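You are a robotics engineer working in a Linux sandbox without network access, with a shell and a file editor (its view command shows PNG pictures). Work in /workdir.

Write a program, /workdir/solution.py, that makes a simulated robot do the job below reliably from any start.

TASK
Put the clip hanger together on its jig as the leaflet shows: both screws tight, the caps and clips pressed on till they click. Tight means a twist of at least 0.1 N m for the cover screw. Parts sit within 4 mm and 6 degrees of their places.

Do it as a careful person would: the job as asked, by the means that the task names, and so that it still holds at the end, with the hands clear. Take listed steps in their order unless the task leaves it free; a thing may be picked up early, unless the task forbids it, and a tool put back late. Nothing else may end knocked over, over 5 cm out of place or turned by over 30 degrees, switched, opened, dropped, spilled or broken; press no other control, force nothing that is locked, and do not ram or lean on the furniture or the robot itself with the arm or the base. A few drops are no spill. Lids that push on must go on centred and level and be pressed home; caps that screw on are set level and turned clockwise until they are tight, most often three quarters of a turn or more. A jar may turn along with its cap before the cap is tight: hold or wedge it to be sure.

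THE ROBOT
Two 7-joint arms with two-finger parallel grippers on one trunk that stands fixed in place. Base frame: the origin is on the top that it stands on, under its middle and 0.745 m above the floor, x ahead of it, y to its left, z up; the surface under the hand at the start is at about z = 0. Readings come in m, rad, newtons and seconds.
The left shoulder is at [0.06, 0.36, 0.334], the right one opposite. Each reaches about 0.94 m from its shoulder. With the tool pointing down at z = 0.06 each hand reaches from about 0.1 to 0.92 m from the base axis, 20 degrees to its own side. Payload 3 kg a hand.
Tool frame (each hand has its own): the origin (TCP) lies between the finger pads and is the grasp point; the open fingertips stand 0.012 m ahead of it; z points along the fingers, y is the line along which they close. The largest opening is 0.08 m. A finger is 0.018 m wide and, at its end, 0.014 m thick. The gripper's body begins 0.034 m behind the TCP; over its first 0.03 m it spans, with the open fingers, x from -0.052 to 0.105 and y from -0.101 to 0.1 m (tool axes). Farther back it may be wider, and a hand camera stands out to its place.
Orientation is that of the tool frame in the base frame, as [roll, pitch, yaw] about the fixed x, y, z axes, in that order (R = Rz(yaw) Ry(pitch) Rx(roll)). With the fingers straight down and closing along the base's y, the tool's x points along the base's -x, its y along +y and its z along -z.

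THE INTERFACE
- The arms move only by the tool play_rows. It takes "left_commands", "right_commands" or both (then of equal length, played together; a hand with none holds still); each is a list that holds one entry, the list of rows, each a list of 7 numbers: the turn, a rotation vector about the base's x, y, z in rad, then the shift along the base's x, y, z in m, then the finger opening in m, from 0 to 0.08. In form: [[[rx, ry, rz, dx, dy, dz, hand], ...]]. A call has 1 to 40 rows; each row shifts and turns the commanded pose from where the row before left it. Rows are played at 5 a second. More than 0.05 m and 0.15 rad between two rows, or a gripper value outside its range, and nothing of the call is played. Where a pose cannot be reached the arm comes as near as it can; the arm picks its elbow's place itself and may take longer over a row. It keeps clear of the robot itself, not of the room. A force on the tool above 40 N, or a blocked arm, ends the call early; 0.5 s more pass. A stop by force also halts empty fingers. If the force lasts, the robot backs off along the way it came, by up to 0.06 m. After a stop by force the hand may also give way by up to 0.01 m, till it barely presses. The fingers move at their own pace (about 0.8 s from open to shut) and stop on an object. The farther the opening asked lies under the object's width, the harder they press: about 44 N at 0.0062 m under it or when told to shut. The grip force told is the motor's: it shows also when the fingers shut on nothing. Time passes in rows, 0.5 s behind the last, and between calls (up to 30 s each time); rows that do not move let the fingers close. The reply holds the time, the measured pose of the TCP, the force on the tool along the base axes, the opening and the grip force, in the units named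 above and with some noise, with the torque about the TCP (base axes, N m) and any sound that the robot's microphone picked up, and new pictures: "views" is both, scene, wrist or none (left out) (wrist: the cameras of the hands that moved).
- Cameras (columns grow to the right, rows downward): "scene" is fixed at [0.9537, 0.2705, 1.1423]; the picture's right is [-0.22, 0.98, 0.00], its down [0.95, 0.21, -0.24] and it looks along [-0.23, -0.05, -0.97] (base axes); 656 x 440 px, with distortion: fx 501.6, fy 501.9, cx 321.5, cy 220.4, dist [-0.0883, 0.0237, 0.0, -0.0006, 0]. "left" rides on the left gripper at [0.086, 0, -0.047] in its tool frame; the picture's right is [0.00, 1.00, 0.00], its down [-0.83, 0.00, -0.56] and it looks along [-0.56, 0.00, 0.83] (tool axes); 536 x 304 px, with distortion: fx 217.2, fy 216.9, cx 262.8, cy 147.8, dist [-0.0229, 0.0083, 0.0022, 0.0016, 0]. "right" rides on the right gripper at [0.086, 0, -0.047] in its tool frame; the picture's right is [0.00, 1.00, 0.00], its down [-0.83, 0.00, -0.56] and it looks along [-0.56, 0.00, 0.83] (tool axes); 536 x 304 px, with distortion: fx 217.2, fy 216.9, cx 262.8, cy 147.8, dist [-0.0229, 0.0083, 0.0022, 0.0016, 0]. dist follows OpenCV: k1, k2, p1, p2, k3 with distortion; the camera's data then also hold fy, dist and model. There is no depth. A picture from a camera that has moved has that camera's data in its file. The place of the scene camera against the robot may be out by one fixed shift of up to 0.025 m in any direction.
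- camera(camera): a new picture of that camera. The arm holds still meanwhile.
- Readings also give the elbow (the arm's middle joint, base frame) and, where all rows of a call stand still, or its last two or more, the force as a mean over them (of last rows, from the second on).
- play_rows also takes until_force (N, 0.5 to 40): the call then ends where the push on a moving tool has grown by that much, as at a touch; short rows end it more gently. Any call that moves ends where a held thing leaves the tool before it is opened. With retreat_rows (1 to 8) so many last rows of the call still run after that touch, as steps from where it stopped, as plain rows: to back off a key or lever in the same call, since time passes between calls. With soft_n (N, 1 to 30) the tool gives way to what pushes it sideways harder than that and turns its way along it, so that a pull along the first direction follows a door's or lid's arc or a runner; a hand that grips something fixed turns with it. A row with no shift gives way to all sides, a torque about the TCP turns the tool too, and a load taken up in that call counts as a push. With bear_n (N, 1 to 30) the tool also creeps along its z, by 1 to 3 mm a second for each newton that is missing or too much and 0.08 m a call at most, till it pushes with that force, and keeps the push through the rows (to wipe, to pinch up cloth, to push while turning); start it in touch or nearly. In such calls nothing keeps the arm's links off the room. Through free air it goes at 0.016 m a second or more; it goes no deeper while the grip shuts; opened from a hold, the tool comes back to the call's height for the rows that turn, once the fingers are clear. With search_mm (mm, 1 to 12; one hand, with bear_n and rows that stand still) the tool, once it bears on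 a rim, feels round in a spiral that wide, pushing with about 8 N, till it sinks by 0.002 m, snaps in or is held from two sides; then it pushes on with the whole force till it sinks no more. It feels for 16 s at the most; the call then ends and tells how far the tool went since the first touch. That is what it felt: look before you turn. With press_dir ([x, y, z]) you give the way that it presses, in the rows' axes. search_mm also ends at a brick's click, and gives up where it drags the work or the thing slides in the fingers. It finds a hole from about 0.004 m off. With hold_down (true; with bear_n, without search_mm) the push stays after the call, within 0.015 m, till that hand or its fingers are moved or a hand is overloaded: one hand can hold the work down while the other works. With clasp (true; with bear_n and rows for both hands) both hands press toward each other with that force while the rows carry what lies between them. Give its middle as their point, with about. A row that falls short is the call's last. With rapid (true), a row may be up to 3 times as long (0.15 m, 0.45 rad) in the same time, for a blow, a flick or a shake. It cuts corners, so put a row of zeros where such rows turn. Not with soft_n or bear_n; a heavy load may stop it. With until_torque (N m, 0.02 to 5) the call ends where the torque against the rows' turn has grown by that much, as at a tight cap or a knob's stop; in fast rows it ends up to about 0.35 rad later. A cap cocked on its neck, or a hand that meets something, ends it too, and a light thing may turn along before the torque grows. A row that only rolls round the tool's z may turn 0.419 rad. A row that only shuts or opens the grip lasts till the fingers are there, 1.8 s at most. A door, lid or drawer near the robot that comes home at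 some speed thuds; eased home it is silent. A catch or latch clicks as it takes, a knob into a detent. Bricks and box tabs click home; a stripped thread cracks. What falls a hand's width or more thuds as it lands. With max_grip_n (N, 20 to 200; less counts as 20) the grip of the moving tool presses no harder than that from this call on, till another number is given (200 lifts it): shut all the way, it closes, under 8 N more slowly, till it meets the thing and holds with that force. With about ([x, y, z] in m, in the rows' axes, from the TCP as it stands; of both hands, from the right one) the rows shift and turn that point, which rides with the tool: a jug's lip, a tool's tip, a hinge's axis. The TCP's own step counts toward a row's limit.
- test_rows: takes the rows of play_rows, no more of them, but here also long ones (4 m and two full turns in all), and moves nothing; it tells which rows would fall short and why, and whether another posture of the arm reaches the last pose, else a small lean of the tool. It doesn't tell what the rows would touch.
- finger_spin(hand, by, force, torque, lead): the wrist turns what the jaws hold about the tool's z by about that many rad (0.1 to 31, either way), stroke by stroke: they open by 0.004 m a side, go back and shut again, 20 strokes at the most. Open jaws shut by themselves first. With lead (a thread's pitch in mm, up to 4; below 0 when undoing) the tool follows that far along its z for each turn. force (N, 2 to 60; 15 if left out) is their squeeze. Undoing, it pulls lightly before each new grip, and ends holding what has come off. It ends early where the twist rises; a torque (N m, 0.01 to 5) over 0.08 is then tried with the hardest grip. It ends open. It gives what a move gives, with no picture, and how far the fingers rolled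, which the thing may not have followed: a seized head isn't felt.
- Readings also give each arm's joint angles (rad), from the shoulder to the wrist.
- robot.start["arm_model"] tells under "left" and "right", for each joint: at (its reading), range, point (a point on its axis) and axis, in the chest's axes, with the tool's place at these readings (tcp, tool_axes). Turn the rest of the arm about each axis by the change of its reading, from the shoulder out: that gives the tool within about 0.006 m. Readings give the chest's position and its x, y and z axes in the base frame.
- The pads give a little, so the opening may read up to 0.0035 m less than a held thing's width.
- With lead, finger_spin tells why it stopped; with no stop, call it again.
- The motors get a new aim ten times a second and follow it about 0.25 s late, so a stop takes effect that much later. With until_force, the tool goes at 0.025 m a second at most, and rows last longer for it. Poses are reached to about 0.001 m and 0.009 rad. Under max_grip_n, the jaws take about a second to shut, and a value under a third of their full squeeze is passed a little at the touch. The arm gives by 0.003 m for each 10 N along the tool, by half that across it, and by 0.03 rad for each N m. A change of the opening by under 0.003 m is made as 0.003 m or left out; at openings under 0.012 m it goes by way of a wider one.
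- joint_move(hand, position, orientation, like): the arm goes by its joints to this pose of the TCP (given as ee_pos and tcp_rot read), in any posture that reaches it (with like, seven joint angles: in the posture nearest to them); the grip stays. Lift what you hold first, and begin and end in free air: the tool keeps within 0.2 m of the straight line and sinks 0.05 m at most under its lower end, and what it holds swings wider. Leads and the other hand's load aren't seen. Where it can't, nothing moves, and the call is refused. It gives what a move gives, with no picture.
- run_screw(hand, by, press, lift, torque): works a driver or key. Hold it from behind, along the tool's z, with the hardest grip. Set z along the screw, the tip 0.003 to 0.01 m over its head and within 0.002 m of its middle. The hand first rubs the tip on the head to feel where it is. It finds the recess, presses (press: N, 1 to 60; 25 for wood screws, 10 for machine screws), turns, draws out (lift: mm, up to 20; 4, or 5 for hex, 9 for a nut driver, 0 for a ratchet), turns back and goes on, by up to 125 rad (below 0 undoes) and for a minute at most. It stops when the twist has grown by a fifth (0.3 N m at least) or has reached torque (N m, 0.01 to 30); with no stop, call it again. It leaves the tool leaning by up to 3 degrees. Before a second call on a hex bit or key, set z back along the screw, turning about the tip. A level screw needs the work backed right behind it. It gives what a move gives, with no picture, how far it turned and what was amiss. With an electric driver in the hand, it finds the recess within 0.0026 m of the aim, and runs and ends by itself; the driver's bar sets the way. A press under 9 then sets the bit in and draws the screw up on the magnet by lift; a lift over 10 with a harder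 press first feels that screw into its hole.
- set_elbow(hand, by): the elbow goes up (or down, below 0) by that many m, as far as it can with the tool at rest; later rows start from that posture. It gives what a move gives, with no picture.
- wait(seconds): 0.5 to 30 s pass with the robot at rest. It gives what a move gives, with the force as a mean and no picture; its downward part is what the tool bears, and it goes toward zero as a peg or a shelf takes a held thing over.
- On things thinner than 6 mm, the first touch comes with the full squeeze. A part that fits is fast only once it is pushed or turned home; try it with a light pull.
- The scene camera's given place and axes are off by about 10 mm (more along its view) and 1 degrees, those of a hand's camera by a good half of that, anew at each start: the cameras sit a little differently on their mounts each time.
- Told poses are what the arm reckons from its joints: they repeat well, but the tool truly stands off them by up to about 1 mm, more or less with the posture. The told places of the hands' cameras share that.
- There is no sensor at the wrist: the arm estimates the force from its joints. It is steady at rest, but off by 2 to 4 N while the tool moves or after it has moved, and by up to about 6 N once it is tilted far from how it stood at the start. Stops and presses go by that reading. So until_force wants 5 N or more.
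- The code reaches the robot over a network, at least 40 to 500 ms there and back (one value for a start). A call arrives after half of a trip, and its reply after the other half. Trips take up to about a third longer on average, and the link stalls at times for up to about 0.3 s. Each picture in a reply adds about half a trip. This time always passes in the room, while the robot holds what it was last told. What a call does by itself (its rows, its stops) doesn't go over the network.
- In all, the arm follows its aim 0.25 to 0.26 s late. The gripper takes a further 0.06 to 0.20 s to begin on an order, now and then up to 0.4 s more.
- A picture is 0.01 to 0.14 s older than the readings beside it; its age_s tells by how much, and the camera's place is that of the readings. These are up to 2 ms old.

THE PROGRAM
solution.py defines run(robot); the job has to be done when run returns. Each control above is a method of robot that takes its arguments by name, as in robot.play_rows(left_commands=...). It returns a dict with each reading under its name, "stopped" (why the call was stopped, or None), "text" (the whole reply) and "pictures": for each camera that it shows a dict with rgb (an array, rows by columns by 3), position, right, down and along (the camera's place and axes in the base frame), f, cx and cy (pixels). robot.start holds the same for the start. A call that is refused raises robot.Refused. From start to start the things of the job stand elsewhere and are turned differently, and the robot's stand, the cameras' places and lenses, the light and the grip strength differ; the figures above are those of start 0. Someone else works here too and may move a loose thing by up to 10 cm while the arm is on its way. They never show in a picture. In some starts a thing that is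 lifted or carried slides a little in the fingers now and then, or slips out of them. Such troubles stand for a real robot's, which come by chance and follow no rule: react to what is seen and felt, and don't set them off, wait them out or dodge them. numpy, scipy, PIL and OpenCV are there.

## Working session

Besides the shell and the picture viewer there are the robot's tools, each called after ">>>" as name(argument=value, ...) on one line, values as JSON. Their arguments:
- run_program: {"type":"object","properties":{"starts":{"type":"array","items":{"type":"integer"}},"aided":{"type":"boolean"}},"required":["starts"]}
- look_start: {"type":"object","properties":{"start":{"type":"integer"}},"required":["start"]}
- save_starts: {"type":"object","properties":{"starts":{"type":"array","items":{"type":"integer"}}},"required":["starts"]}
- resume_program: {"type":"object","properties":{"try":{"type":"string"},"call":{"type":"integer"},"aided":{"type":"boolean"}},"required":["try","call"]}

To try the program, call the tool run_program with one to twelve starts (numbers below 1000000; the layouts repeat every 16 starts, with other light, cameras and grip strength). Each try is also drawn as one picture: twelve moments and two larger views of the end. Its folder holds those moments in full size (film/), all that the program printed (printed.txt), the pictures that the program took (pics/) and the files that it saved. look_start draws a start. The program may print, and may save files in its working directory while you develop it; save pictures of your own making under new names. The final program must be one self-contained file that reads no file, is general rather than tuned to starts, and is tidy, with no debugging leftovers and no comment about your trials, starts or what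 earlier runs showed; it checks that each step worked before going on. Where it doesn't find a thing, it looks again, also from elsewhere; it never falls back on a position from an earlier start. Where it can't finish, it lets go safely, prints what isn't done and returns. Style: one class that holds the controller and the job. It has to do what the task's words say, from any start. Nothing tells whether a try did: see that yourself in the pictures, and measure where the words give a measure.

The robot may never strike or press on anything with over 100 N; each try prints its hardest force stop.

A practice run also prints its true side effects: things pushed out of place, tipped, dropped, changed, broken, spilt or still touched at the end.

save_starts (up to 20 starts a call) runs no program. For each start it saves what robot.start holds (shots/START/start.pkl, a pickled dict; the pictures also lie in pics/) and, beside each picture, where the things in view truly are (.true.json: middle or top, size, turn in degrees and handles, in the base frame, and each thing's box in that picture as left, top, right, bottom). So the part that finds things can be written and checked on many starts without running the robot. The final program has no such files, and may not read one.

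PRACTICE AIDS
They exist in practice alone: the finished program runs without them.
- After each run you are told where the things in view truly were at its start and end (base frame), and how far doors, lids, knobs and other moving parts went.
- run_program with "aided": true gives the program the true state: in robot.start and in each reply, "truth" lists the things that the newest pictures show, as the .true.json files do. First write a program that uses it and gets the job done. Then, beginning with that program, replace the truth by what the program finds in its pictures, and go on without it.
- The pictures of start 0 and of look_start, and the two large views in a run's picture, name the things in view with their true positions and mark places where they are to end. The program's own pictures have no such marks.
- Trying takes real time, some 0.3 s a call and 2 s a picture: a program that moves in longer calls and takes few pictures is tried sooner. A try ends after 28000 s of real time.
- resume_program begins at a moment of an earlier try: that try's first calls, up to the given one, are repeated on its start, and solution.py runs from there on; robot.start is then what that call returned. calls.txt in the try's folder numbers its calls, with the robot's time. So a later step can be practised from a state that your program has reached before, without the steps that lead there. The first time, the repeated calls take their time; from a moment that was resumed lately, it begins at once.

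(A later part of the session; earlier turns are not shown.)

>>> run_program(starts=[315,316,317,318,319,320,321,322,323,324,325,326], aided=true)

```text
start 315: the program ran to its end; ended at 4587 s after 2004 calls; force stops 0; side effects: none; picture: runs/077_start315/film.png
truly, at the start (base frame, m): pinned yoke middle [0.76, -0.114, 0.019], turned 10.0 degrees; brass hook middle [0.734, -0.346, 0.005], turned 129.0 degrees; left hanger arm middle [0.848, 0.026, 0.017], turned -117.0 degrees; right hanger arm middle [0.745, 0.401, 0.017], turned 15.0 degrees; yoke cover middle [0.612, -0.15, 0.021], turned -179.0 degrees; cranked trouser bar middle [0.65, 0.544, 0.008], turned 179.0 degrees; cover screw middle [0.466, -0.246, 0.004], turned 80.0 degrees; cover screw middle [0.449, -0.086, 0.004], turned 36.0 degrees; domed cap middle [0.465, -0.046, 0.008], turned 2.0 degrees; trouser clip middle [0.816, 0.269, 0.007], turned 14.0 degrees; domed cap middle [0.468, 0.265, 0.008], turned -175.0 degrees; trouser clip middle [0.794, 0.6, 0.007], turned 83.0 degrees; stubby screwdriver middle [0.64, 0.639, 0.052], turned -97.0 degrees; fittings board middle [0.695, -0.189, 0.009], turned 91.0 degrees; screwdriver stand middle [0.64, 0.641, 0.019], turned 87.0 degrees; leaflet middle [0.302, 0.179, 0.133], turned 95.0 degrees
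truly, at the end (base frame, m): pinned yoke middle [0.665, 0.17, 0.024], turned 90.0 degrees; brass hook middle [0.62, 0.169, 0.023], turned 90.0 degrees; left hanger arm middle [0.694, 0.073, 0.033], turned 90.0 degrees; right hanger arm middle [0.693, 0.266, 0.033], turned 90.0 degrees; yoke cover middle [0.665, 0.17, 0.032], turned 90.0 degrees; cranked trouser bar middle [0.737, 0.17, 0.038], turned 90.0 degrees; cover screw middle [0.665, 0.146, 0.031], turned 70.0 degrees; cover screw middle [0.665, 0.194, 0.031], turned 80.0 degrees; domed cap middle [0.726, 0.004, 0.05], turned 62.0 degrees; trouser clip middle [0.801, 0.166, 0.007], turned 46.0 degrees; domed cap middle [0.724, 0.336, 0.05], turned 30.0 degrees; trouser clip middle [0.762, 0.255, 0.039], turned 89.0 degrees; stubby screwdriver middle [0.64, 0.639, 0.052], turned -97.0 degrees; screwdriver stand middle [0.64, 0.641, 0.019], turned 87.0 degrees
Stopped: call limit. Not done: left clip, checking the caps.
['clip1 873/1872'] 2004 calls 7218s real

start 316: the program ran to its end; ended at 3485 s after 1455 calls; force stops 2, the hardest at 40 N; side effects: none; picture: runs/077_start316/film.png
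truly, at the start (base frame, m): pinned yoke middle [0.74, -0.165, 0.02], turned 180.0 degrees; brass hook middle [0.603, -0.331, 0.005], turned -121.0 degrees; left hanger arm middle [0.682, -0.075, 0.017], turned 161.0 degrees; right hanger arm middle [0.618, 0.432, 0.017], turned 179.0 degrees; yoke cover middle [0.585, -0.165, 0.021], turned -180.0 degrees; cranked trouser bar middle [0.635, 0.535, 0.008], turned 179.0 degrees; cover screw middle [0.817, -0.092, 0.004], turned 2.0 degrees; cover screw middle [0.641, -0.203, 0.012], turned -4.0 degrees; domed cap middle [0.471, 0.225, 0.008], turned -8.0 degrees; trouser clip middle [0.807, 0.67, 0.007], turned 56.0 degrees; domed cap middle [0.489, 0.367, 0.008], turned -178.0 degrees; trouser clip middle [0.82, 0.304, 0.007], turned 126.0 degrees; leaflet middle [0.319, 0.205, 0.133], turned 87.0 degrees; fittings board middle [0.667, -0.205, 0.009], turned 90.0 degrees; stubby screwdriver middle [0.627, 0.619, 0.052], turned -116.0 degrees; screwdriver stand middle [0.629, 0.621, 0.019], turned 68.0 degrees
truly, at the end (base frame, m): pinned yoke middle [0.665, 0.17, 0.024], turned -90.0 degrees; brass hook middle [0.62, 0.169, 0.023], turned 91.0 degrees; left hanger arm middle [0.694, 0.073, 0.033], turned 90.0 degrees; right hanger arm middle [0.694, 0.266, 0.033], turned 90.0 degrees; yoke cover middle [0.665, 0.169, 0.033], turned 90.0 degrees; cranked trouser bar middle [0.738, 0.169, 0.038], turned 90.0 degrees; domed cap middle [0.726, 0.335, 0.05], turned -69.0 degrees; trouser clip middle [0.763, 0.254, 0.039], turned 90.0 degrees; domed cap middle [0.726, 0.004, 0.05], turned -84.0 degrees; trouser clip middle [0.787, 0.3, 0.008], turned 151.0 degrees; stubby screwdriver middle [0.627, 0.619,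 0.052], turned -116.0 degrees; screwdriver stand middle [0.629, 0.621, 0.019], turned 68.0 degrees
Stopped: the clip could not be taken. Not done: left clip, checking the caps.
['clip1 923/2041'] 1455 calls 5887s real

start 317: the program ran to its end; ended at 4979 s after 1939 calls; force stops 0; side effects: none; picture: runs/077_start317/film.png
truly, at the start (base frame, m): pinned yoke middle [0.834, -0.1, 0.012], turned -81.0 degrees; brass hook middle [0.679, -0.353, 0.005], turned 138.0 degrees; left hanger arm middle [0.628, -0.083, 0.017], turned 139.0 degrees; right hanger arm middle [0.818, 0.314, 0.017], turned 92.0 degrees; yoke cover middle [0.585, -0.165, 0.021], turned -180.0 degrees; cranked trouser bar middle [0.531, 0.521, 0.008], turned 176.0 degrees; cover screw middle [0.858, -0.227, 0.004], turned 48.0 degrees; cover screw middle [0.823, 0.146, 0.004], turned 113.0 degrees; trouser clip middle [0.763, 0.575, 0.007], turned 49.0 degrees; trouser clip middle [0.672, 0.672, 0.007], turned 24.0 degrees; fittings board middle [0.667, -0.205, 0.009], turned 90.0 degrees; leaflet middle [0.305, 0.227, 0.133], turned 93.0 degrees; stubby screwdriver middle [0.566, 0.637, 0.052], turned -89.0 degrees; screwdriver stand middle [0.566, 0.64, 0.019], turned 95.0 degrees
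truly, at the end (base frame, m): brass hook middle [0.62, 0.17, 0.023], turned 91.0 degrees; left hanger arm middle [0.693, 0.073, 0.033], turned 90.0 degrees; right hanger arm middle [0.693, 0.266, 0.033], turned 90.0 degrees; yoke cover middle [0.664, 0.169, 0.032], turned 90.0 degrees; cranked trouser bar middle [0.736, 0.169, 0.038], turned 90.0 degrees; domed cap middle [0.725, 0.003, 0.05], turned 173.0 degrees; trouser clip middle [0.761, 0.255, 0.039], turned 91.0 degrees; domed cap middle [0.724, 0.336, 0.05], turned 158.0 degrees; trouser clip middle [0.749, 0.454, 0.007], turned 174.0 degrees; stubby screwdriver middle [0.566, 0.637, 0.052], turned -89.0 degrees; screwdriver stand middle [0.566, 0.64, 0.019], turned 95.0 degrees
Stopped: the clip could not be taken. Not done: left clip, checking the caps.
['clip1 846/2011'] 1939 calls 7225s real

start 318: the program ran to its end; ended at 2974 s after 1333 calls; force stops 0; side effects: none; picture: runs/077_start318/film.png
truly, at the start (base frame, m): pinned yoke middle [0.488, -0.074, 0.012], turned -53.0 degrees; brass hook middle [0.543, -0.318, 0.011], turned 77.0 degrees; left hanger arm middle [0.681, -0.075, 0.017], turned 158.0 degrees; right hanger arm middle [0.749, 0.389, 0.017], turned 7.0 degrees; yoke cover middle [0.517, -0.21, 0.021], turned -174.0 degrees; cranked trouser bar middle [0.623, 0.517, 0.008], turned 178.0 degrees; cover screw middle [0.843, -0.164, 0.004], turned -53.0 degrees; cover screw middle [0.803, 0.089, 0.004], turned -24.0 degrees; domed cap middle [0.485, 0.134, 0.008], turned -78.0 degrees; trouser clip middle [0.508, 0.407, 0.007], turned -151.0 degrees; domed cap middle [0.746, 0.576, 0.008], turned -50.0 degrees; trouser clip middle [0.625, 0.649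, 0.007], turned 55.0 degrees; stubby screwdriver middle [0.435, 0.601, 0.052], turned -104.0 degrees; fittings board middle [0.604, -0.24, 0.009], turned 96.0 degrees; leaflet middle [0.311, 0.253, 0.133], turned 84.0 degrees; screwdriver stand middle [0.436, 0.603, 0.019], turned 80.0 degrees
truly, at the end (base frame, m): pinned yoke middle [0.665, 0.17, 0.024], turned 90.0 degrees; brass hook middle [0.62, 0.17, 0.023], turned 90.0 degrees; left hanger arm middle [0.694, 0.074, 0.033], turned 91.0 degrees; right hanger arm middle [0.693, 0.266, 0.033], turned 90.0 degrees; yoke cover middle [0.664, 0.17, 0.033], turned 90.0 degrees; cranked trouser bar middle [0.738, 0.17, 0.038], turned 90.0 degrees; cover screw middle [0.665, 0.146, 0.031], turned 89.0 degrees; cover screw middle [0.665, 0.194, 0.032], turned 52.0 degrees; domed cap middle [0.725, 0.336, 0.05], turned -55.0 degrees; trouser clip middle [0.638, 0.328, 0.019], turned -67.0 degrees; domed cap middle [0.726, 0.004, 0.05], turned -83.0 degrees; trouser clip middle [0.763, 0.255, 0.039], turned 90.0 degrees; stubby screwdriver middle [0.435, 0.601, 0.052], turned -104.0 degrees; screwdriver stand middle [0.436, 0.603, 0.019], turned 80.0 degrees; fittings board middle [0.604, -0.24, 0.009], turned 96.0 degrees
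Stopped: the clip could not be taken. Not done: left clip, checking the caps.
['clip1 827/1767'] 1333 calls 5354s real

start 319: the program ran to its end; ended at 3851 s after 1647 calls; force stops 0; side effects: none; picture: runs/077_start319/film.png
truly, at the start (base frame, m): pinned yoke middle [0.532, -0.346, 0.012], turned 161.0 degrees; brass hook middle [0.775, -0.348, 0.005], turned -114.0 degrees; left hanger arm middle [0.809, -0.021, 0.017], turned 53.0 degrees; right hanger arm middle [0.804, 0.324, 0.017], turned -41.0 degrees; yoke cover middle [0.585, -0.165, 0.021], turned 180.0 degrees; cranked trouser bar middle [0.65, 0.519, 0.008], turned 180.0 degrees; cover screw middle [0.522, -0.09, 0.004], turned -59.0 degrees; cover screw middle [0.535, -0.05, 0.004], turned 121.0 degrees; domed cap middle [0.495, -0.017, 0.008], turned -160.0 degrees; trouser clip middle [0.764, 0.623, 0.007], turned 45.0 degrees; domed cap middle [0.831, 0.444, 0.008], turned -32.0 degrees; trouser clip middle [0.511, 0.335, 0.007], turned -178.0 degrees; leaflet middle [0.313, 0.072, 0.133], turned 87.0 degrees; fittings board middle [0.667, -0.205, 0.009], turned 90.0 degrees; stubby screwdriver middle [0.582, 0.66, 0.052], turned -122.0 degrees
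truly, at the end (base frame, m): brass hook middle [0.62, 0.17, 0.023], turned 90.0 degrees; left hanger arm middle [0.694, 0.073, 0.033], turned 90.0 degrees; right hanger arm middle [0.693, 0.266, 0.033], turned 90.0 degrees; yoke cover middle [0.664, 0.17, 0.032], turned 90.0 degrees; cranked trouser bar middle [0.737, 0.17, 0.038], turned 90.0 degrees; domed cap middle [0.724, 0.336, 0.05], turned -70.0 degrees; trouser clip middle [0.762, 0.255, 0.039], turned 90.0 degrees; domed cap middle [0.725, 0.004, 0.05], turned -57.0 degrees; trouser clip middle [0.699, 0.067, 0.037], turned 88.0 degrees; stubby screwdriver middle [0.582, 0.66, 0.052], turned -123.0 degrees; screwdriver stand middle [0.583, 0.662, 0.019], turned 62.0 degrees
Stopped: the clip could not be taken. Not done: left clip, checking the caps.
['clip1 958/2077'] 1647 calls 6138s real

start 320: the program ran to its end; ended at 3496 s after 1479 calls; force stops 1, the hardest at 40 N; side effects: none; picture: runs/077_start320/film.png
truly, at the start (base frame, m): pinned yoke middle [0.85, -0.16, 0.012], turned 89.0 degrees; brass hook middle [0.473, -0.292, 0.005], turned 87.0 degrees; left hanger arm middle [0.822, 0.209, 0.017], turned 59.0 degrees; right hanger arm middle [0.734, 0.422, 0.017], turned 21.0 degrees; yoke cover middle [0.585, -0.165, 0.021], turned 180.0 degrees; cranked trouser bar middle [0.671, 0.536, 0.008], turned 180.0 degrees; cover screw middle [0.725, -0.074, 0.004], turned -48.0 degrees; cover screw middle [0.707, -0.266, 0.012], turned 18.0 degrees; domed cap middle [0.462, -0.112, 0.008], turned -164.0 degrees; trouser clip middle [0.631, 0.637, 0.007], turned 163.0 degrees; domed cap middle [0.505, 0.187, 0.008], turned -133.0 degrees; trouser clip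 middle [0.475, 0.336, 0.007], turned -39.0 degrees; leaflet middle [0.307, 0.21, 0.133], turned 95.0 degrees; fittings board middle [0.667, -0.205, 0.009], turned 90.0 degrees; stubby screwdriver middle [0.501, 0.636, 0.052], turned -77.0 degrees; screwdriver stand middle [0.5, 0.638, 0.019], turned 106.0 degrees
truly, at the end (base frame, m): pinned yoke middle [0.665, 0.17, 0.024], turned 90.0 degrees; brass hook middle [0.621, 0.171, 0.023], turned 90.0 degrees; left hanger arm middle [0.694, 0.074, 0.033], turned 90.0 degrees; right hanger arm middle [0.694, 0.267, 0.033], turned 90.0 degrees; yoke cover middle [0.666, 0.171, 0.033], turned 90.0 degrees; cranked trouser bar middle [0.671, 0.536, 0.008], turned 180.0 degrees; cover screw middle [0.725, -0.074, 0.004], turned -48.0 degrees; cover screw middle [0.671, 0.2, 0.039], turned 160.0 degrees; domed cap middle [0.462, -0.112, 0.008], turned -164.0 degrees; trouser clip middle [0.631, 0.637, 0.007], turned 163.0 degrees; domed cap middle [0.505, 0.187, 0.008], turned -133.0 degrees; trouser clip middle [0.475, 0.336, 0.007], turned -39.0 degrees; stubby screwdriver middle [0.501, 0.636, 0.052], turned -77.0 degrees; screwdriver stand middle [0.5, 0.638, 0.019], turned 106.0 degrees
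Stopped: the screw could not be taken. Not done: right screw, left screw, tightening the screws, bar, right cap, left cap, pressing the caps home, right clip, left clip, checking the caps.
['cover 293/652'] 1479 calls 4568s real

start 321: the program ran to its end; ended at 2324 s after 1052 calls; force stops 1, the hardest at 40 N; side effects: none; picture: runs/077_start321/film.png
truly, at the start (base frame, m): pinned yoke middle [0.848, -0.22, 0.012], turned 90.0 degrees; brass hook middle [0.602, -0.273, 0.011], turned -152.0 degrees; left hanger arm middle [0.672, -0.077, 0.017], turned 157.0 degrees; right hanger arm middle [0.71, 0.419, 0.017], turned 24.0 degrees; yoke cover middle [0.576, -0.158, 0.021], turned -177.0 degrees; cranked trouser bar middle [0.655, 0.533, 0.008], turned 179.0 degrees; cover screw middle [0.803, -0.189, 0.012], turned -21.0 degrees; cover screw middle [0.774, -0.292, 0.004], turned -16.0 degrees; domed cap middle [0.493, 0.114, 0.008], turned -21.0 degrees; trouser clip middle [0.783, 0.666, 0.007], turned -168.0 degrees; domed cap middle [0.707, 0.608, 0.008], turned -143.0 degrees; trouser clip middle [0.484, 0.391, 0.007], turned -167.0 degrees; leaflet middle [0.291, 0.108, 0.133], turned 89.0 degrees; fittings board middle [0.661, -0.194, 0.009], turned 93.0 degrees; stubby screwdriver middle [0.548, 0.625, 0.052], turned -105.0 degrees; screwdriver stand middle [0.549, 0.628, 0.019], turned 78.0 degrees
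truly, at the end (base frame, m): brass hook middle [0.62, 0.17, 0.023], turned 90.0 degrees; left hanger arm middle [0.694, 0.073, 0.033], turned 90.0 degrees; right hanger arm middle [0.693, 0.266, 0.033], turned 90.0 degrees; yoke cover middle [0.664, 0.169, 0.032], turned 90.0 degrees; cranked trouser bar middle [0.737, 0.17, 0.038], turned 90.0 degrees; domed cap middle [0.724, 0.336, 0.05], turned -151.0 degrees; trouser clip middle [0.762, 0.255, 0.039], turned 89.0 degrees; domed cap middle [0.726, 0.004, 0.05], turned 118.0 degrees; trouser clip middle [0.704, 0.243, 0.03], turned 90.0 degrees; stubby screwdriver middle [0.548, 0.625, 0.052], turned -106.0 degrees; screwdriver stand middle [0.549, 0.628, 0.019], turned 78.0 degrees
Stopped: the clip was not found. Not done: left clip, checking the caps.
['clip1 886/1924'] 1052 calls 3764s real

start 322: the program ran to its end; ended at 4639 s after 2016 calls; force stops 0; side effects: none; picture: runs/077_start322/film.png
truly, at the start (base frame, m): pinned yoke middle [0.74, -0.165, 0.02], turned -180.0 degrees; brass hook middle [0.784, -0.252, 0.017], turned 97.0 degrees; left hanger arm middle [0.736, -0.052, 0.017], turned -18.0 degrees; right hanger arm middle [0.711, 0.421, 0.017], turned -7.0 degrees; yoke cover middle [0.585, -0.165, 0.021], turned -180.0 degrees; cranked trouser bar middle [0.601, 0.532, 0.008], turned 177.0 degrees; domed cap middle [0.516, -0.005, 0.008], turned -47.0 degrees; trouser clip middle [0.761, 0.613, 0.007], turned 175.0 degrees; domed cap middle [0.702, 0.602, 0.008], turned -30.0 degrees; trouser clip middle [0.697, 0.68, 0.007], turned 177.0 degrees; stubby screwdriver middle [0.563, 0.639, 0.052], turned -93.0 degrees; screwdriver stand middle [0.563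, 0.641, 0.019], turned 91.0 degrees; fittings board middle [0.668, -0.205, 0.009], turned 90.0 degrees; leaflet middle [0.326, 0.165, 0.133], turned 94.0 degrees
truly, at the end (base frame, m): brass hook middle [0.62, 0.17, 0.023], turned 91.0 degrees; left hanger arm middle [0.693, 0.074, 0.033], turned 90.0 degrees; right hanger arm middle [0.693, 0.267, 0.033], turned 90.0 degrees; yoke cover middle [0.665, 0.17, 0.033], turned 89.0 degrees; cranked trouser bar middle [0.736, 0.17, 0.038], turned 90.0 degrees; domed cap middle [0.725, 0.336, 0.05], turned -47.0 degrees; trouser clip middle [0.762, 0.255, 0.039], turned 90.0 degrees; domed cap middle [0.724, 0.004, 0.05], turned -90.0 degrees; trouser clip middle [0.801, 0.15, 0.007], turned -179.0 degrees; stubby screwdriver middle [0.563, 0.639, 0.052], turned -93.0 degrees; screwdriver stand middle [0.563, 0.641, 0.019], turned 91.0 degrees
Stopped: call limit. Not done: left clip, checking the caps.
['clip1 867/1854'] 2016 calls 7211s real

start 323: the program ran to its end; ended at 3413 s after 1497 calls; force stops 0; side effects: none; picture: runs/077_start323/film.png
truly, at the start (base frame, m): pinned yoke middle [0.712, -0.198, 0.02], turned 167.0 degrees; brass hook middle [0.576, -0.331, 0.009], turned 143.0 degrees; left hanger arm middle [0.676, -0.074, 0.017], turned 157.0 degrees; right hanger arm middle [0.83, 0.252, 0.017], turned -73.0 degrees; yoke cover middle [0.561, -0.164, 0.021], turned 167.0 degrees; cranked trouser bar middle [0.8, 0.561, 0.008], turned 95.0 degrees; cover screw middle [0.827, -0.008, 0.004], turned -30.0 degrees; cover screw middle [0.771, -0.353, 0.004], turned 156.0 degrees; domed cap middle [0.828, -0.087, 0.008], turned -28.0 degrees; trouser clip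 middle [0.565, 0.453, 0.007], turned -178.0 degrees; domed cap middle [0.524, 0.508, 0.008], turned -52.0 degrees; trouser clip middle [0.591, 0.6, 0.007], turned 4.0 degrees; fittings board middle [0.632, -0.221, 0.009], turned 77.0 degrees; leaflet middle [0.368, 0.149, 0.133], turned 106.0 degrees; stubby screwdriver middle [0.417, 0.589, 0.052], turned -105.0 degrees; screwdriver stand middle [0.418, 0.591, 0.019], turned 79.0 degrees
truly, at the end (base frame, m): pinned yoke middle [0.665, 0.169, 0.024], turned 90.0 degrees; brass hook middle [0.62, 0.169, 0.023], turned 90.0 degrees; left hanger arm middle [0.693, 0.073, 0.033], turned 90.0 degrees; right hanger arm middle [0.694, 0.266, 0.033], turned 90.0 degrees; yoke cover middle [0.665, 0.169, 0.032], turned 90.0 degrees; cranked trouser bar middle [0.738, 0.169, 0.038], turned 90.0 degrees; cover screw middle [0.665, 0.145, 0.031], turned 85.0 degrees; cover screw middle [0.665, 0.193, 0.031], turned 66.0 degrees; domed cap middle [0.726, 0.335, 0.05], turned -60.0 degrees; trouser clip middle [0.684, 0.392, 0.014], turned -149.0 degrees; domed cap middle [0.725, 0.003, 0.05], turned 170.0 degrees; trouser clip middle [0.763, 0.254, 0.039], turned 90.0 degrees; stubby screwdriver middle [0.417, 0.589, 0.052], turned -105.0 degrees; screwdriver stand middle [0.418, 0.591, 0.019], turned 79.0 degrees
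Stopped: the clip could not be taken. Not done: left clip, checking the caps.
['clip1 982/2124'] 1497 calls 5301s real

start 324: the program ran to its end; ended at 3540 s after 1459 calls; force stops 0; side effects: none; picture: runs/077_start324/film.png
truly, at the start (base frame, m): pinned yoke middle [0.788, -0.081, 0.012], turned 18.0 degrees; brass hook middle [0.603, -0.342, 0.005], turned -151.0 degrees; left hanger arm middle [0.824, 0.091, 0.017], turned -94.0 degrees; right hanger arm middle [0.723, 0.436, 0.017], turned 14.0 degrees; yoke cover middle [0.585, -0.165, 0.021], turned -180.0 degrees; cranked trouser bar middle [0.65, 0.52, 0.008], turned 180.0 degrees; cover screw middle [0.582, -0.06, 0.004], turned -54.0 degrees; cover screw middle [0.684, -0.159, 0.012], turned -58.0 degrees; domed cap middle [0.687, -0.065, 0.008], turned -89.0 degrees; trouser clip middle [0.359, 0.377, 0.007], turned -28.0 degrees; domed cap middle [0.596, 0.418, 0.008], turned 148.0 degrees; trouser clip middle [0.719, 0.703, 0.007], turned 59.0 degrees; fittings board middle [0.667, -0.205, 0.009], turned 90.0 degrees; leaflet middle [0.308, 0.056, 0.133], turned 88.0 degrees; stubby screwdriver middle [0.667, 0.601, 0.052], turned -65.0 degrees; screwdriver stand middle [0.667, 0.603, 0.019], turned 119.0 degrees
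truly, at the end (base frame, m): brass hook middle [0.62, 0.17, 0.023], turned 90.0 degrees; left hanger arm middle [0.694, 0.074, 0.033], turned 90.0 degrees; right hanger arm middle [0.694, 0.266, 0.033], turned 90.0 degrees; yoke cover middle [0.665, 0.17, 0.032], turned 90.0 degrees; cranked trouser bar middle [0.737, 0.171, 0.038], turned 90.0 degrees; domed cap middle [0.726, 0.004, 0.05], turned -89.0 degrees; trouser clip middle [0.763, 0.256, 0.039], turned 91.0 degrees; domed cap middle [0.725, 0.336, 0.05], turned -122.0 degrees; trouser clip middle [0.793, 0.432, 0.007], turned 170.0 degrees; stubby screwdriver middle [0.667, 0.601, 0.052], turned -65.0 degrees; screwdriver stand middle [0.667, 0.603, 0.019], turned 119.0 degrees
Stopped: the clip could not be taken. Not done: left clip, checking the caps.
['clip1 979/2177'] 1459 calls 5615s real

start 325: the program ran to its end; ended at 2552 s after 1160 calls; force stops 1, the hardest at 42 N; side effects: none; picture: runs/077_start325/film.png
truly, at the start (base frame, m): pinned yoke middle [0.703, -0.14, 0.02], turned -178.0 degrees; brass hook middle [0.744, -0.346, 0.005], turned 142.0 degrees; left hanger arm middle [0.797, 0.039, 0.017], turned 70.0 degrees; right hanger arm middle [0.735, 0.406, 0.017], turned 14.0 degrees; yoke cover middle [0.548, -0.145, 0.021], turned -178.0 degrees; cranked trouser bar middle [0.65, 0.52, 0.008], turned 180.0 degrees; cover screw middle [0.835, -0.176, 0.004], turned -62.0 degrees; cover screw middle [0.744, -0.258, 0.004], turned -106.0 degrees; domed cap middle [0.414, -0.038, 0.008], turned -111.0 degrees; trouser clip middle [0.748, 0.63, 0.007], turned -72.0 degrees; domed cap middle [0.467, 0.296, 0.008], turned -38.0 degrees; trouser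 clip middle [0.59, 0.629, 0.007], turned -63.0 degrees; stubby screwdriver middle [0.451, 0.591, 0.052], turned -85.0 degrees; screwdriver stand middle [0.452, 0.593, 0.019], turned 98.0 degrees; leaflet middle [0.31, 0.223, 0.133], turned 90.0 degrees; fittings board middle [0.632, -0.183, 0.009], turned 92.0 degrees
truly, at the end (base frame, m): pinned yoke middle [0.665, 0.17, 0.024], turned -90.0 degrees; brass hook middle [0.62, 0.171, 0.023], turned 89.0 degrees; left hanger arm middle [0.694, 0.073, 0.033], turned 90.0 degrees; right hanger arm middle [0.694, 0.266, 0.033], turned 90.0 degrees; yoke cover middle [0.665, 0.17, 0.032], turned 90.0 degrees; cranked trouser bar middle [0.738, 0.169, 0.038], turned 90.0 degrees; cover screw middle [0.665, 0.194, 0.031], turned 93.0 degrees; cover screw middle [0.665, 0.146, 0.031], turned -71.0 degrees; domed cap middle [0.726, 0.004, 0.05], turned -148.0 degrees; trouser clip middle [0.763, 0.254, 0.039], turned 91.0 degrees; domed cap middle [0.726, 0.336, 0.05], turned 34.0 degrees; trouser clip middle [0.764, 0.084, 0.039], turned 90.0 degrees; stubby screwdriver middle [0.452, 0.591, 0.052], turned -86.0 degrees; screwdriver stand middle [0.452, 0.593, 0.019], turned 98.0 degrees
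The clip hanger is put together.
['secure2 1158/2544'] 1160 calls 3245s real

start 326: the program ran to its end; ended at 2230 s after 1062 calls; force stops 0; side effects: none; picture: runs/077_start326/film.png
truly, at the start (base frame, m): pinned yoke middle [0.67, -0.174, 0.02], turned 177.0 degrees; brass hook middle [0.415, -0.261, 0.01], turned 121.0 degrees; left hanger arm middle [0.73, -0.077, 0.017], turned 177.0 degrees; right hanger arm middle [0.697, 0.425, 0.017], turned 18.0 degrees; yoke cover middle [0.516, -0.165, 0.021], turned 177.0 degrees; cranked trouser bar middle [0.559, 0.531, 0.008], turned -179.0 degrees; cover screw middle [0.672, -0.365, 0.004], turned -49.0 degrees; cover screw middle [0.747, -0.219, 0.008], turned 15.0 degrees; domed cap middle [0.519, 0.094, 0.008], turned -150.0 degrees; trouser clip middle [0.698, 0.673, 0.007], turned -139.0 degrees; domed cap middle [0.555, 0.403, 0.008], turned 79.0 degrees; trouser clip middle [0.706, 0.592, 0.007], turned 80.0 degrees; stubby screwdriver middle [0.498, 0.632, 0.052], turned -96.0 degrees; fittings board middle [0.596, -0.21, 0.009], turned 87.0 degrees; leaflet middle [0.389, 0.185, 0.133], turned 90.0 degrees; screwdriver stand middle [0.498, 0.634, 0.019], turned 88.0 degrees
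truly, at the end (base frame, m): pinned yoke middle [0.665, 0.17, 0.024], turned -90.0 degrees; brass hook middle [0.62, 0.17, 0.023], turned 90.0 degrees; left hanger arm middle [0.694, 0.073, 0.033], turned 90.0 degrees; right hanger arm middle [0.694, 0.266, 0.033], turned 90.0 degrees; yoke cover middle [0.665, 0.17, 0.033], turned -90.0 degrees; cranked trouser bar middle [0.737, 0.17, 0.038], turned 90.0 degrees; cover screw middle [0.665, 0.146, 0.031], turned 7.0 degrees; cover screw middle [0.665, 0.194, 0.032], turned 81.0 degrees; domed cap middle [0.725, 0.004, 0.05], turned 149.0 degrees; trouser clip middle [0.763, 0.255, 0.039], turned 90.0 degrees; domed cap middle [0.726, 0.336, 0.05], turned -163.0 degrees; trouser clip middle [0.763, 0.085, 0.039], turned 90.0 degrees; stubby screwdriver middle [0.498, 0.632, 0.052], turned -96.0 degrees; screwdriver stand middle [0.498, 0.634, 0.019], turned 88.0 degrees; fittings board middle [0.596, -0.21, 0.009], turned 87.0 degrees
The clip hanger is put together.
['secure2 1060/2223'] 1062 calls 2990s real
```

```bash
cd /workdir && ls && wc -l src/*.py && ls runs | tail -15
```

```text
an.py
ba.py
build.py
dev.py
dv.py
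e1.py
ed.py
harness.py
held.pkl
keep
kin.py
lg.sh
lib0.py
ls.sh
lst.py
mc.py
md.py
meas.py
mf.py
mont.py
mt.py
mt2.py
mt3.py
o1
o2
pics
runs
screwdata.pkl
screwlabels.pkl
screwsel.pkl
screwviews.pkl
shots
sim.py
sol.py
solution.py
src
start0
t1.py
t10.py
t11.py
t12.py
t13.py
t14.py
t15.py
t16.py
t17.py
t18.py
t19.py
t2.py
t20.py
t21.py
t22.py
t23.py
t24.py
t25.py
t26.py
t27.py
t28.py
t29.py
t3.py
t30.py
t31.py
t32.py
t33.py
t34.py
t35.py
t36.py
t37.py
t38.py
t39.py
t4.py
t40.py
t41.py
t42.py
t43.py
t5.py
t6.py
t7.py
t8.py
t9.py
t_b.py
t_c.py
t_d.py
t_e.py
t_f.py
t_g.py
t_h.py
t_i.py
t_j.py
tru.py
v
x_a.py
x_cap.py
x_dev.py
x_drag.py
x_e.py
x_fix.py
x_job.py
x_prep.py
x_r.py
x_scr.py
x_screw.py
x_spin.py
x_survey.py
x_t.py
x_tol.py
x_u.py
   133 src/a_geometry.py
   231 src/b_models.py
    45 src/c_camera.py
   453 src/d_vision.py
   187 src/e_robot.py
   130 src/f_plan.py
   148 src/g_survey.py
   290 src/h_pick.py
   237 src/i_fit.py
    93 src/j_job.py
  1947 total
076_start308
076_start310
076_start311
077_start315
077_start316
077_start317
077_start318
077_start319
077_start320
077_start321
077_start322
077_start323
077_start324
077_start325
077_start326
```

```bash
cd /workdir && cat x_u.py && cat x_dev.py
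```

```text
LIMIT=2000; trace('walk_round')
_ins=Assembler.insert; _dropped=set(); _rng=np.random.default_rng()
def _insert(self,hand,seat,depth):
    kind=self.held[hand].thing.kind; key=(kind,sum(t.kind==kind and t.fitted for t in self.things))
    if kind in('cap','clip') and key not in _dropped:
        _dropped.add(key); s=_rng.uniform(0.55,1); goal=seat@inv(self.held[hand].pose)
        p=(1-s)*self.aim[hand][:3,3]+s*goal[:3,3]+_rng.normal(0,12,3)
        pose=frame(p[0],p[1],_rng.uniform(75,95),yaw_of(goal))@spin(y=_rng.uniform(25,40))
        if self.is_clear(hand,pose,self.relief()):
            self.carry(hand,pose); L('DROP',kind,P(pose)); self.set_fingers(hand,self.held[hand].width+14)
    return _ins(self,hand,seat,depth)
Assembler.insert=_insert
import time as _time
def has(a,k,n=1): return sum(t.kind==k and t.fitted for t in a.things)>=n
for _x in('touch','run_down','snap_on','survey','ferry','tighten','is_home'): trace(_x)
_fp=Assembler.fit_part; _ts=Assembler.tighten_screws; _pr=Assembler.prepare; _times=[]
def _done(self,name):
    self.done=getattr(self,'done',[])+[name]; save(self,name); _times.append('%s %d/%d'%(name,_calls[0],self.reply['time_s']))
def _fit_part(self,kind,side,depth):
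    name=kind.replace(' ','')+{0:'',1:'1',-1:'2'}[side*(' ' not in kind)]
    if name not in self.done: L('STEP',name); _fp(self,kind,side,depth); _done(self,name)
def _tighten(self):
    if 'tight' not in self.done: L('STEP tight'); _ts(self); _done(self,'tight')
_sc=Assembler.secure_caps
def _secure(self):
    self.nsec=getattr(self,'nsec',0)+1; name='secure2' if 'clip2' in self.done and self.nsec>1 else 'secure1'
    if name not in self.done and not(name=='secure1' and 'clip1' in self.done): L('STEP',name); _sc(self); _done(self,name)
Assembler.secure_caps=_secure
def _prepare(self):
    if 'prep' not in getattr(self,'done',[]): _pr(self); _done(self,'prep')
Assembler.fit_part=_fit_part; Assembler.tighten_screws=_tighten; Assembler.prepare=_prepare
def _guard(name):
    f=getattr(Assembler,name)
    def w(self,*x,**k):
        if _calls[0]>LIMIT and not getattr(self,'over',0): self.over=1; raise RuntimeError('call limit')
        return f(self,*x,**k)
    setattr(Assembler,name,w)
LIMIT=1200; _guard('inspect'); _guard('survey')
def run(robot):
    a=restore(robot) if _STATE else Assembler(robot); t0=_time.time(); a.nsec=0; a.heard=''
    try: a.assemble()
    except Exception as e: L(_tb.format_exc()); print(_tb.format_exc()[-400:])
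    L('END',' '.join(_times)); print(_times[-1:],_calls[0],'calls %.0fs real'%(_time.time()-t0))
```

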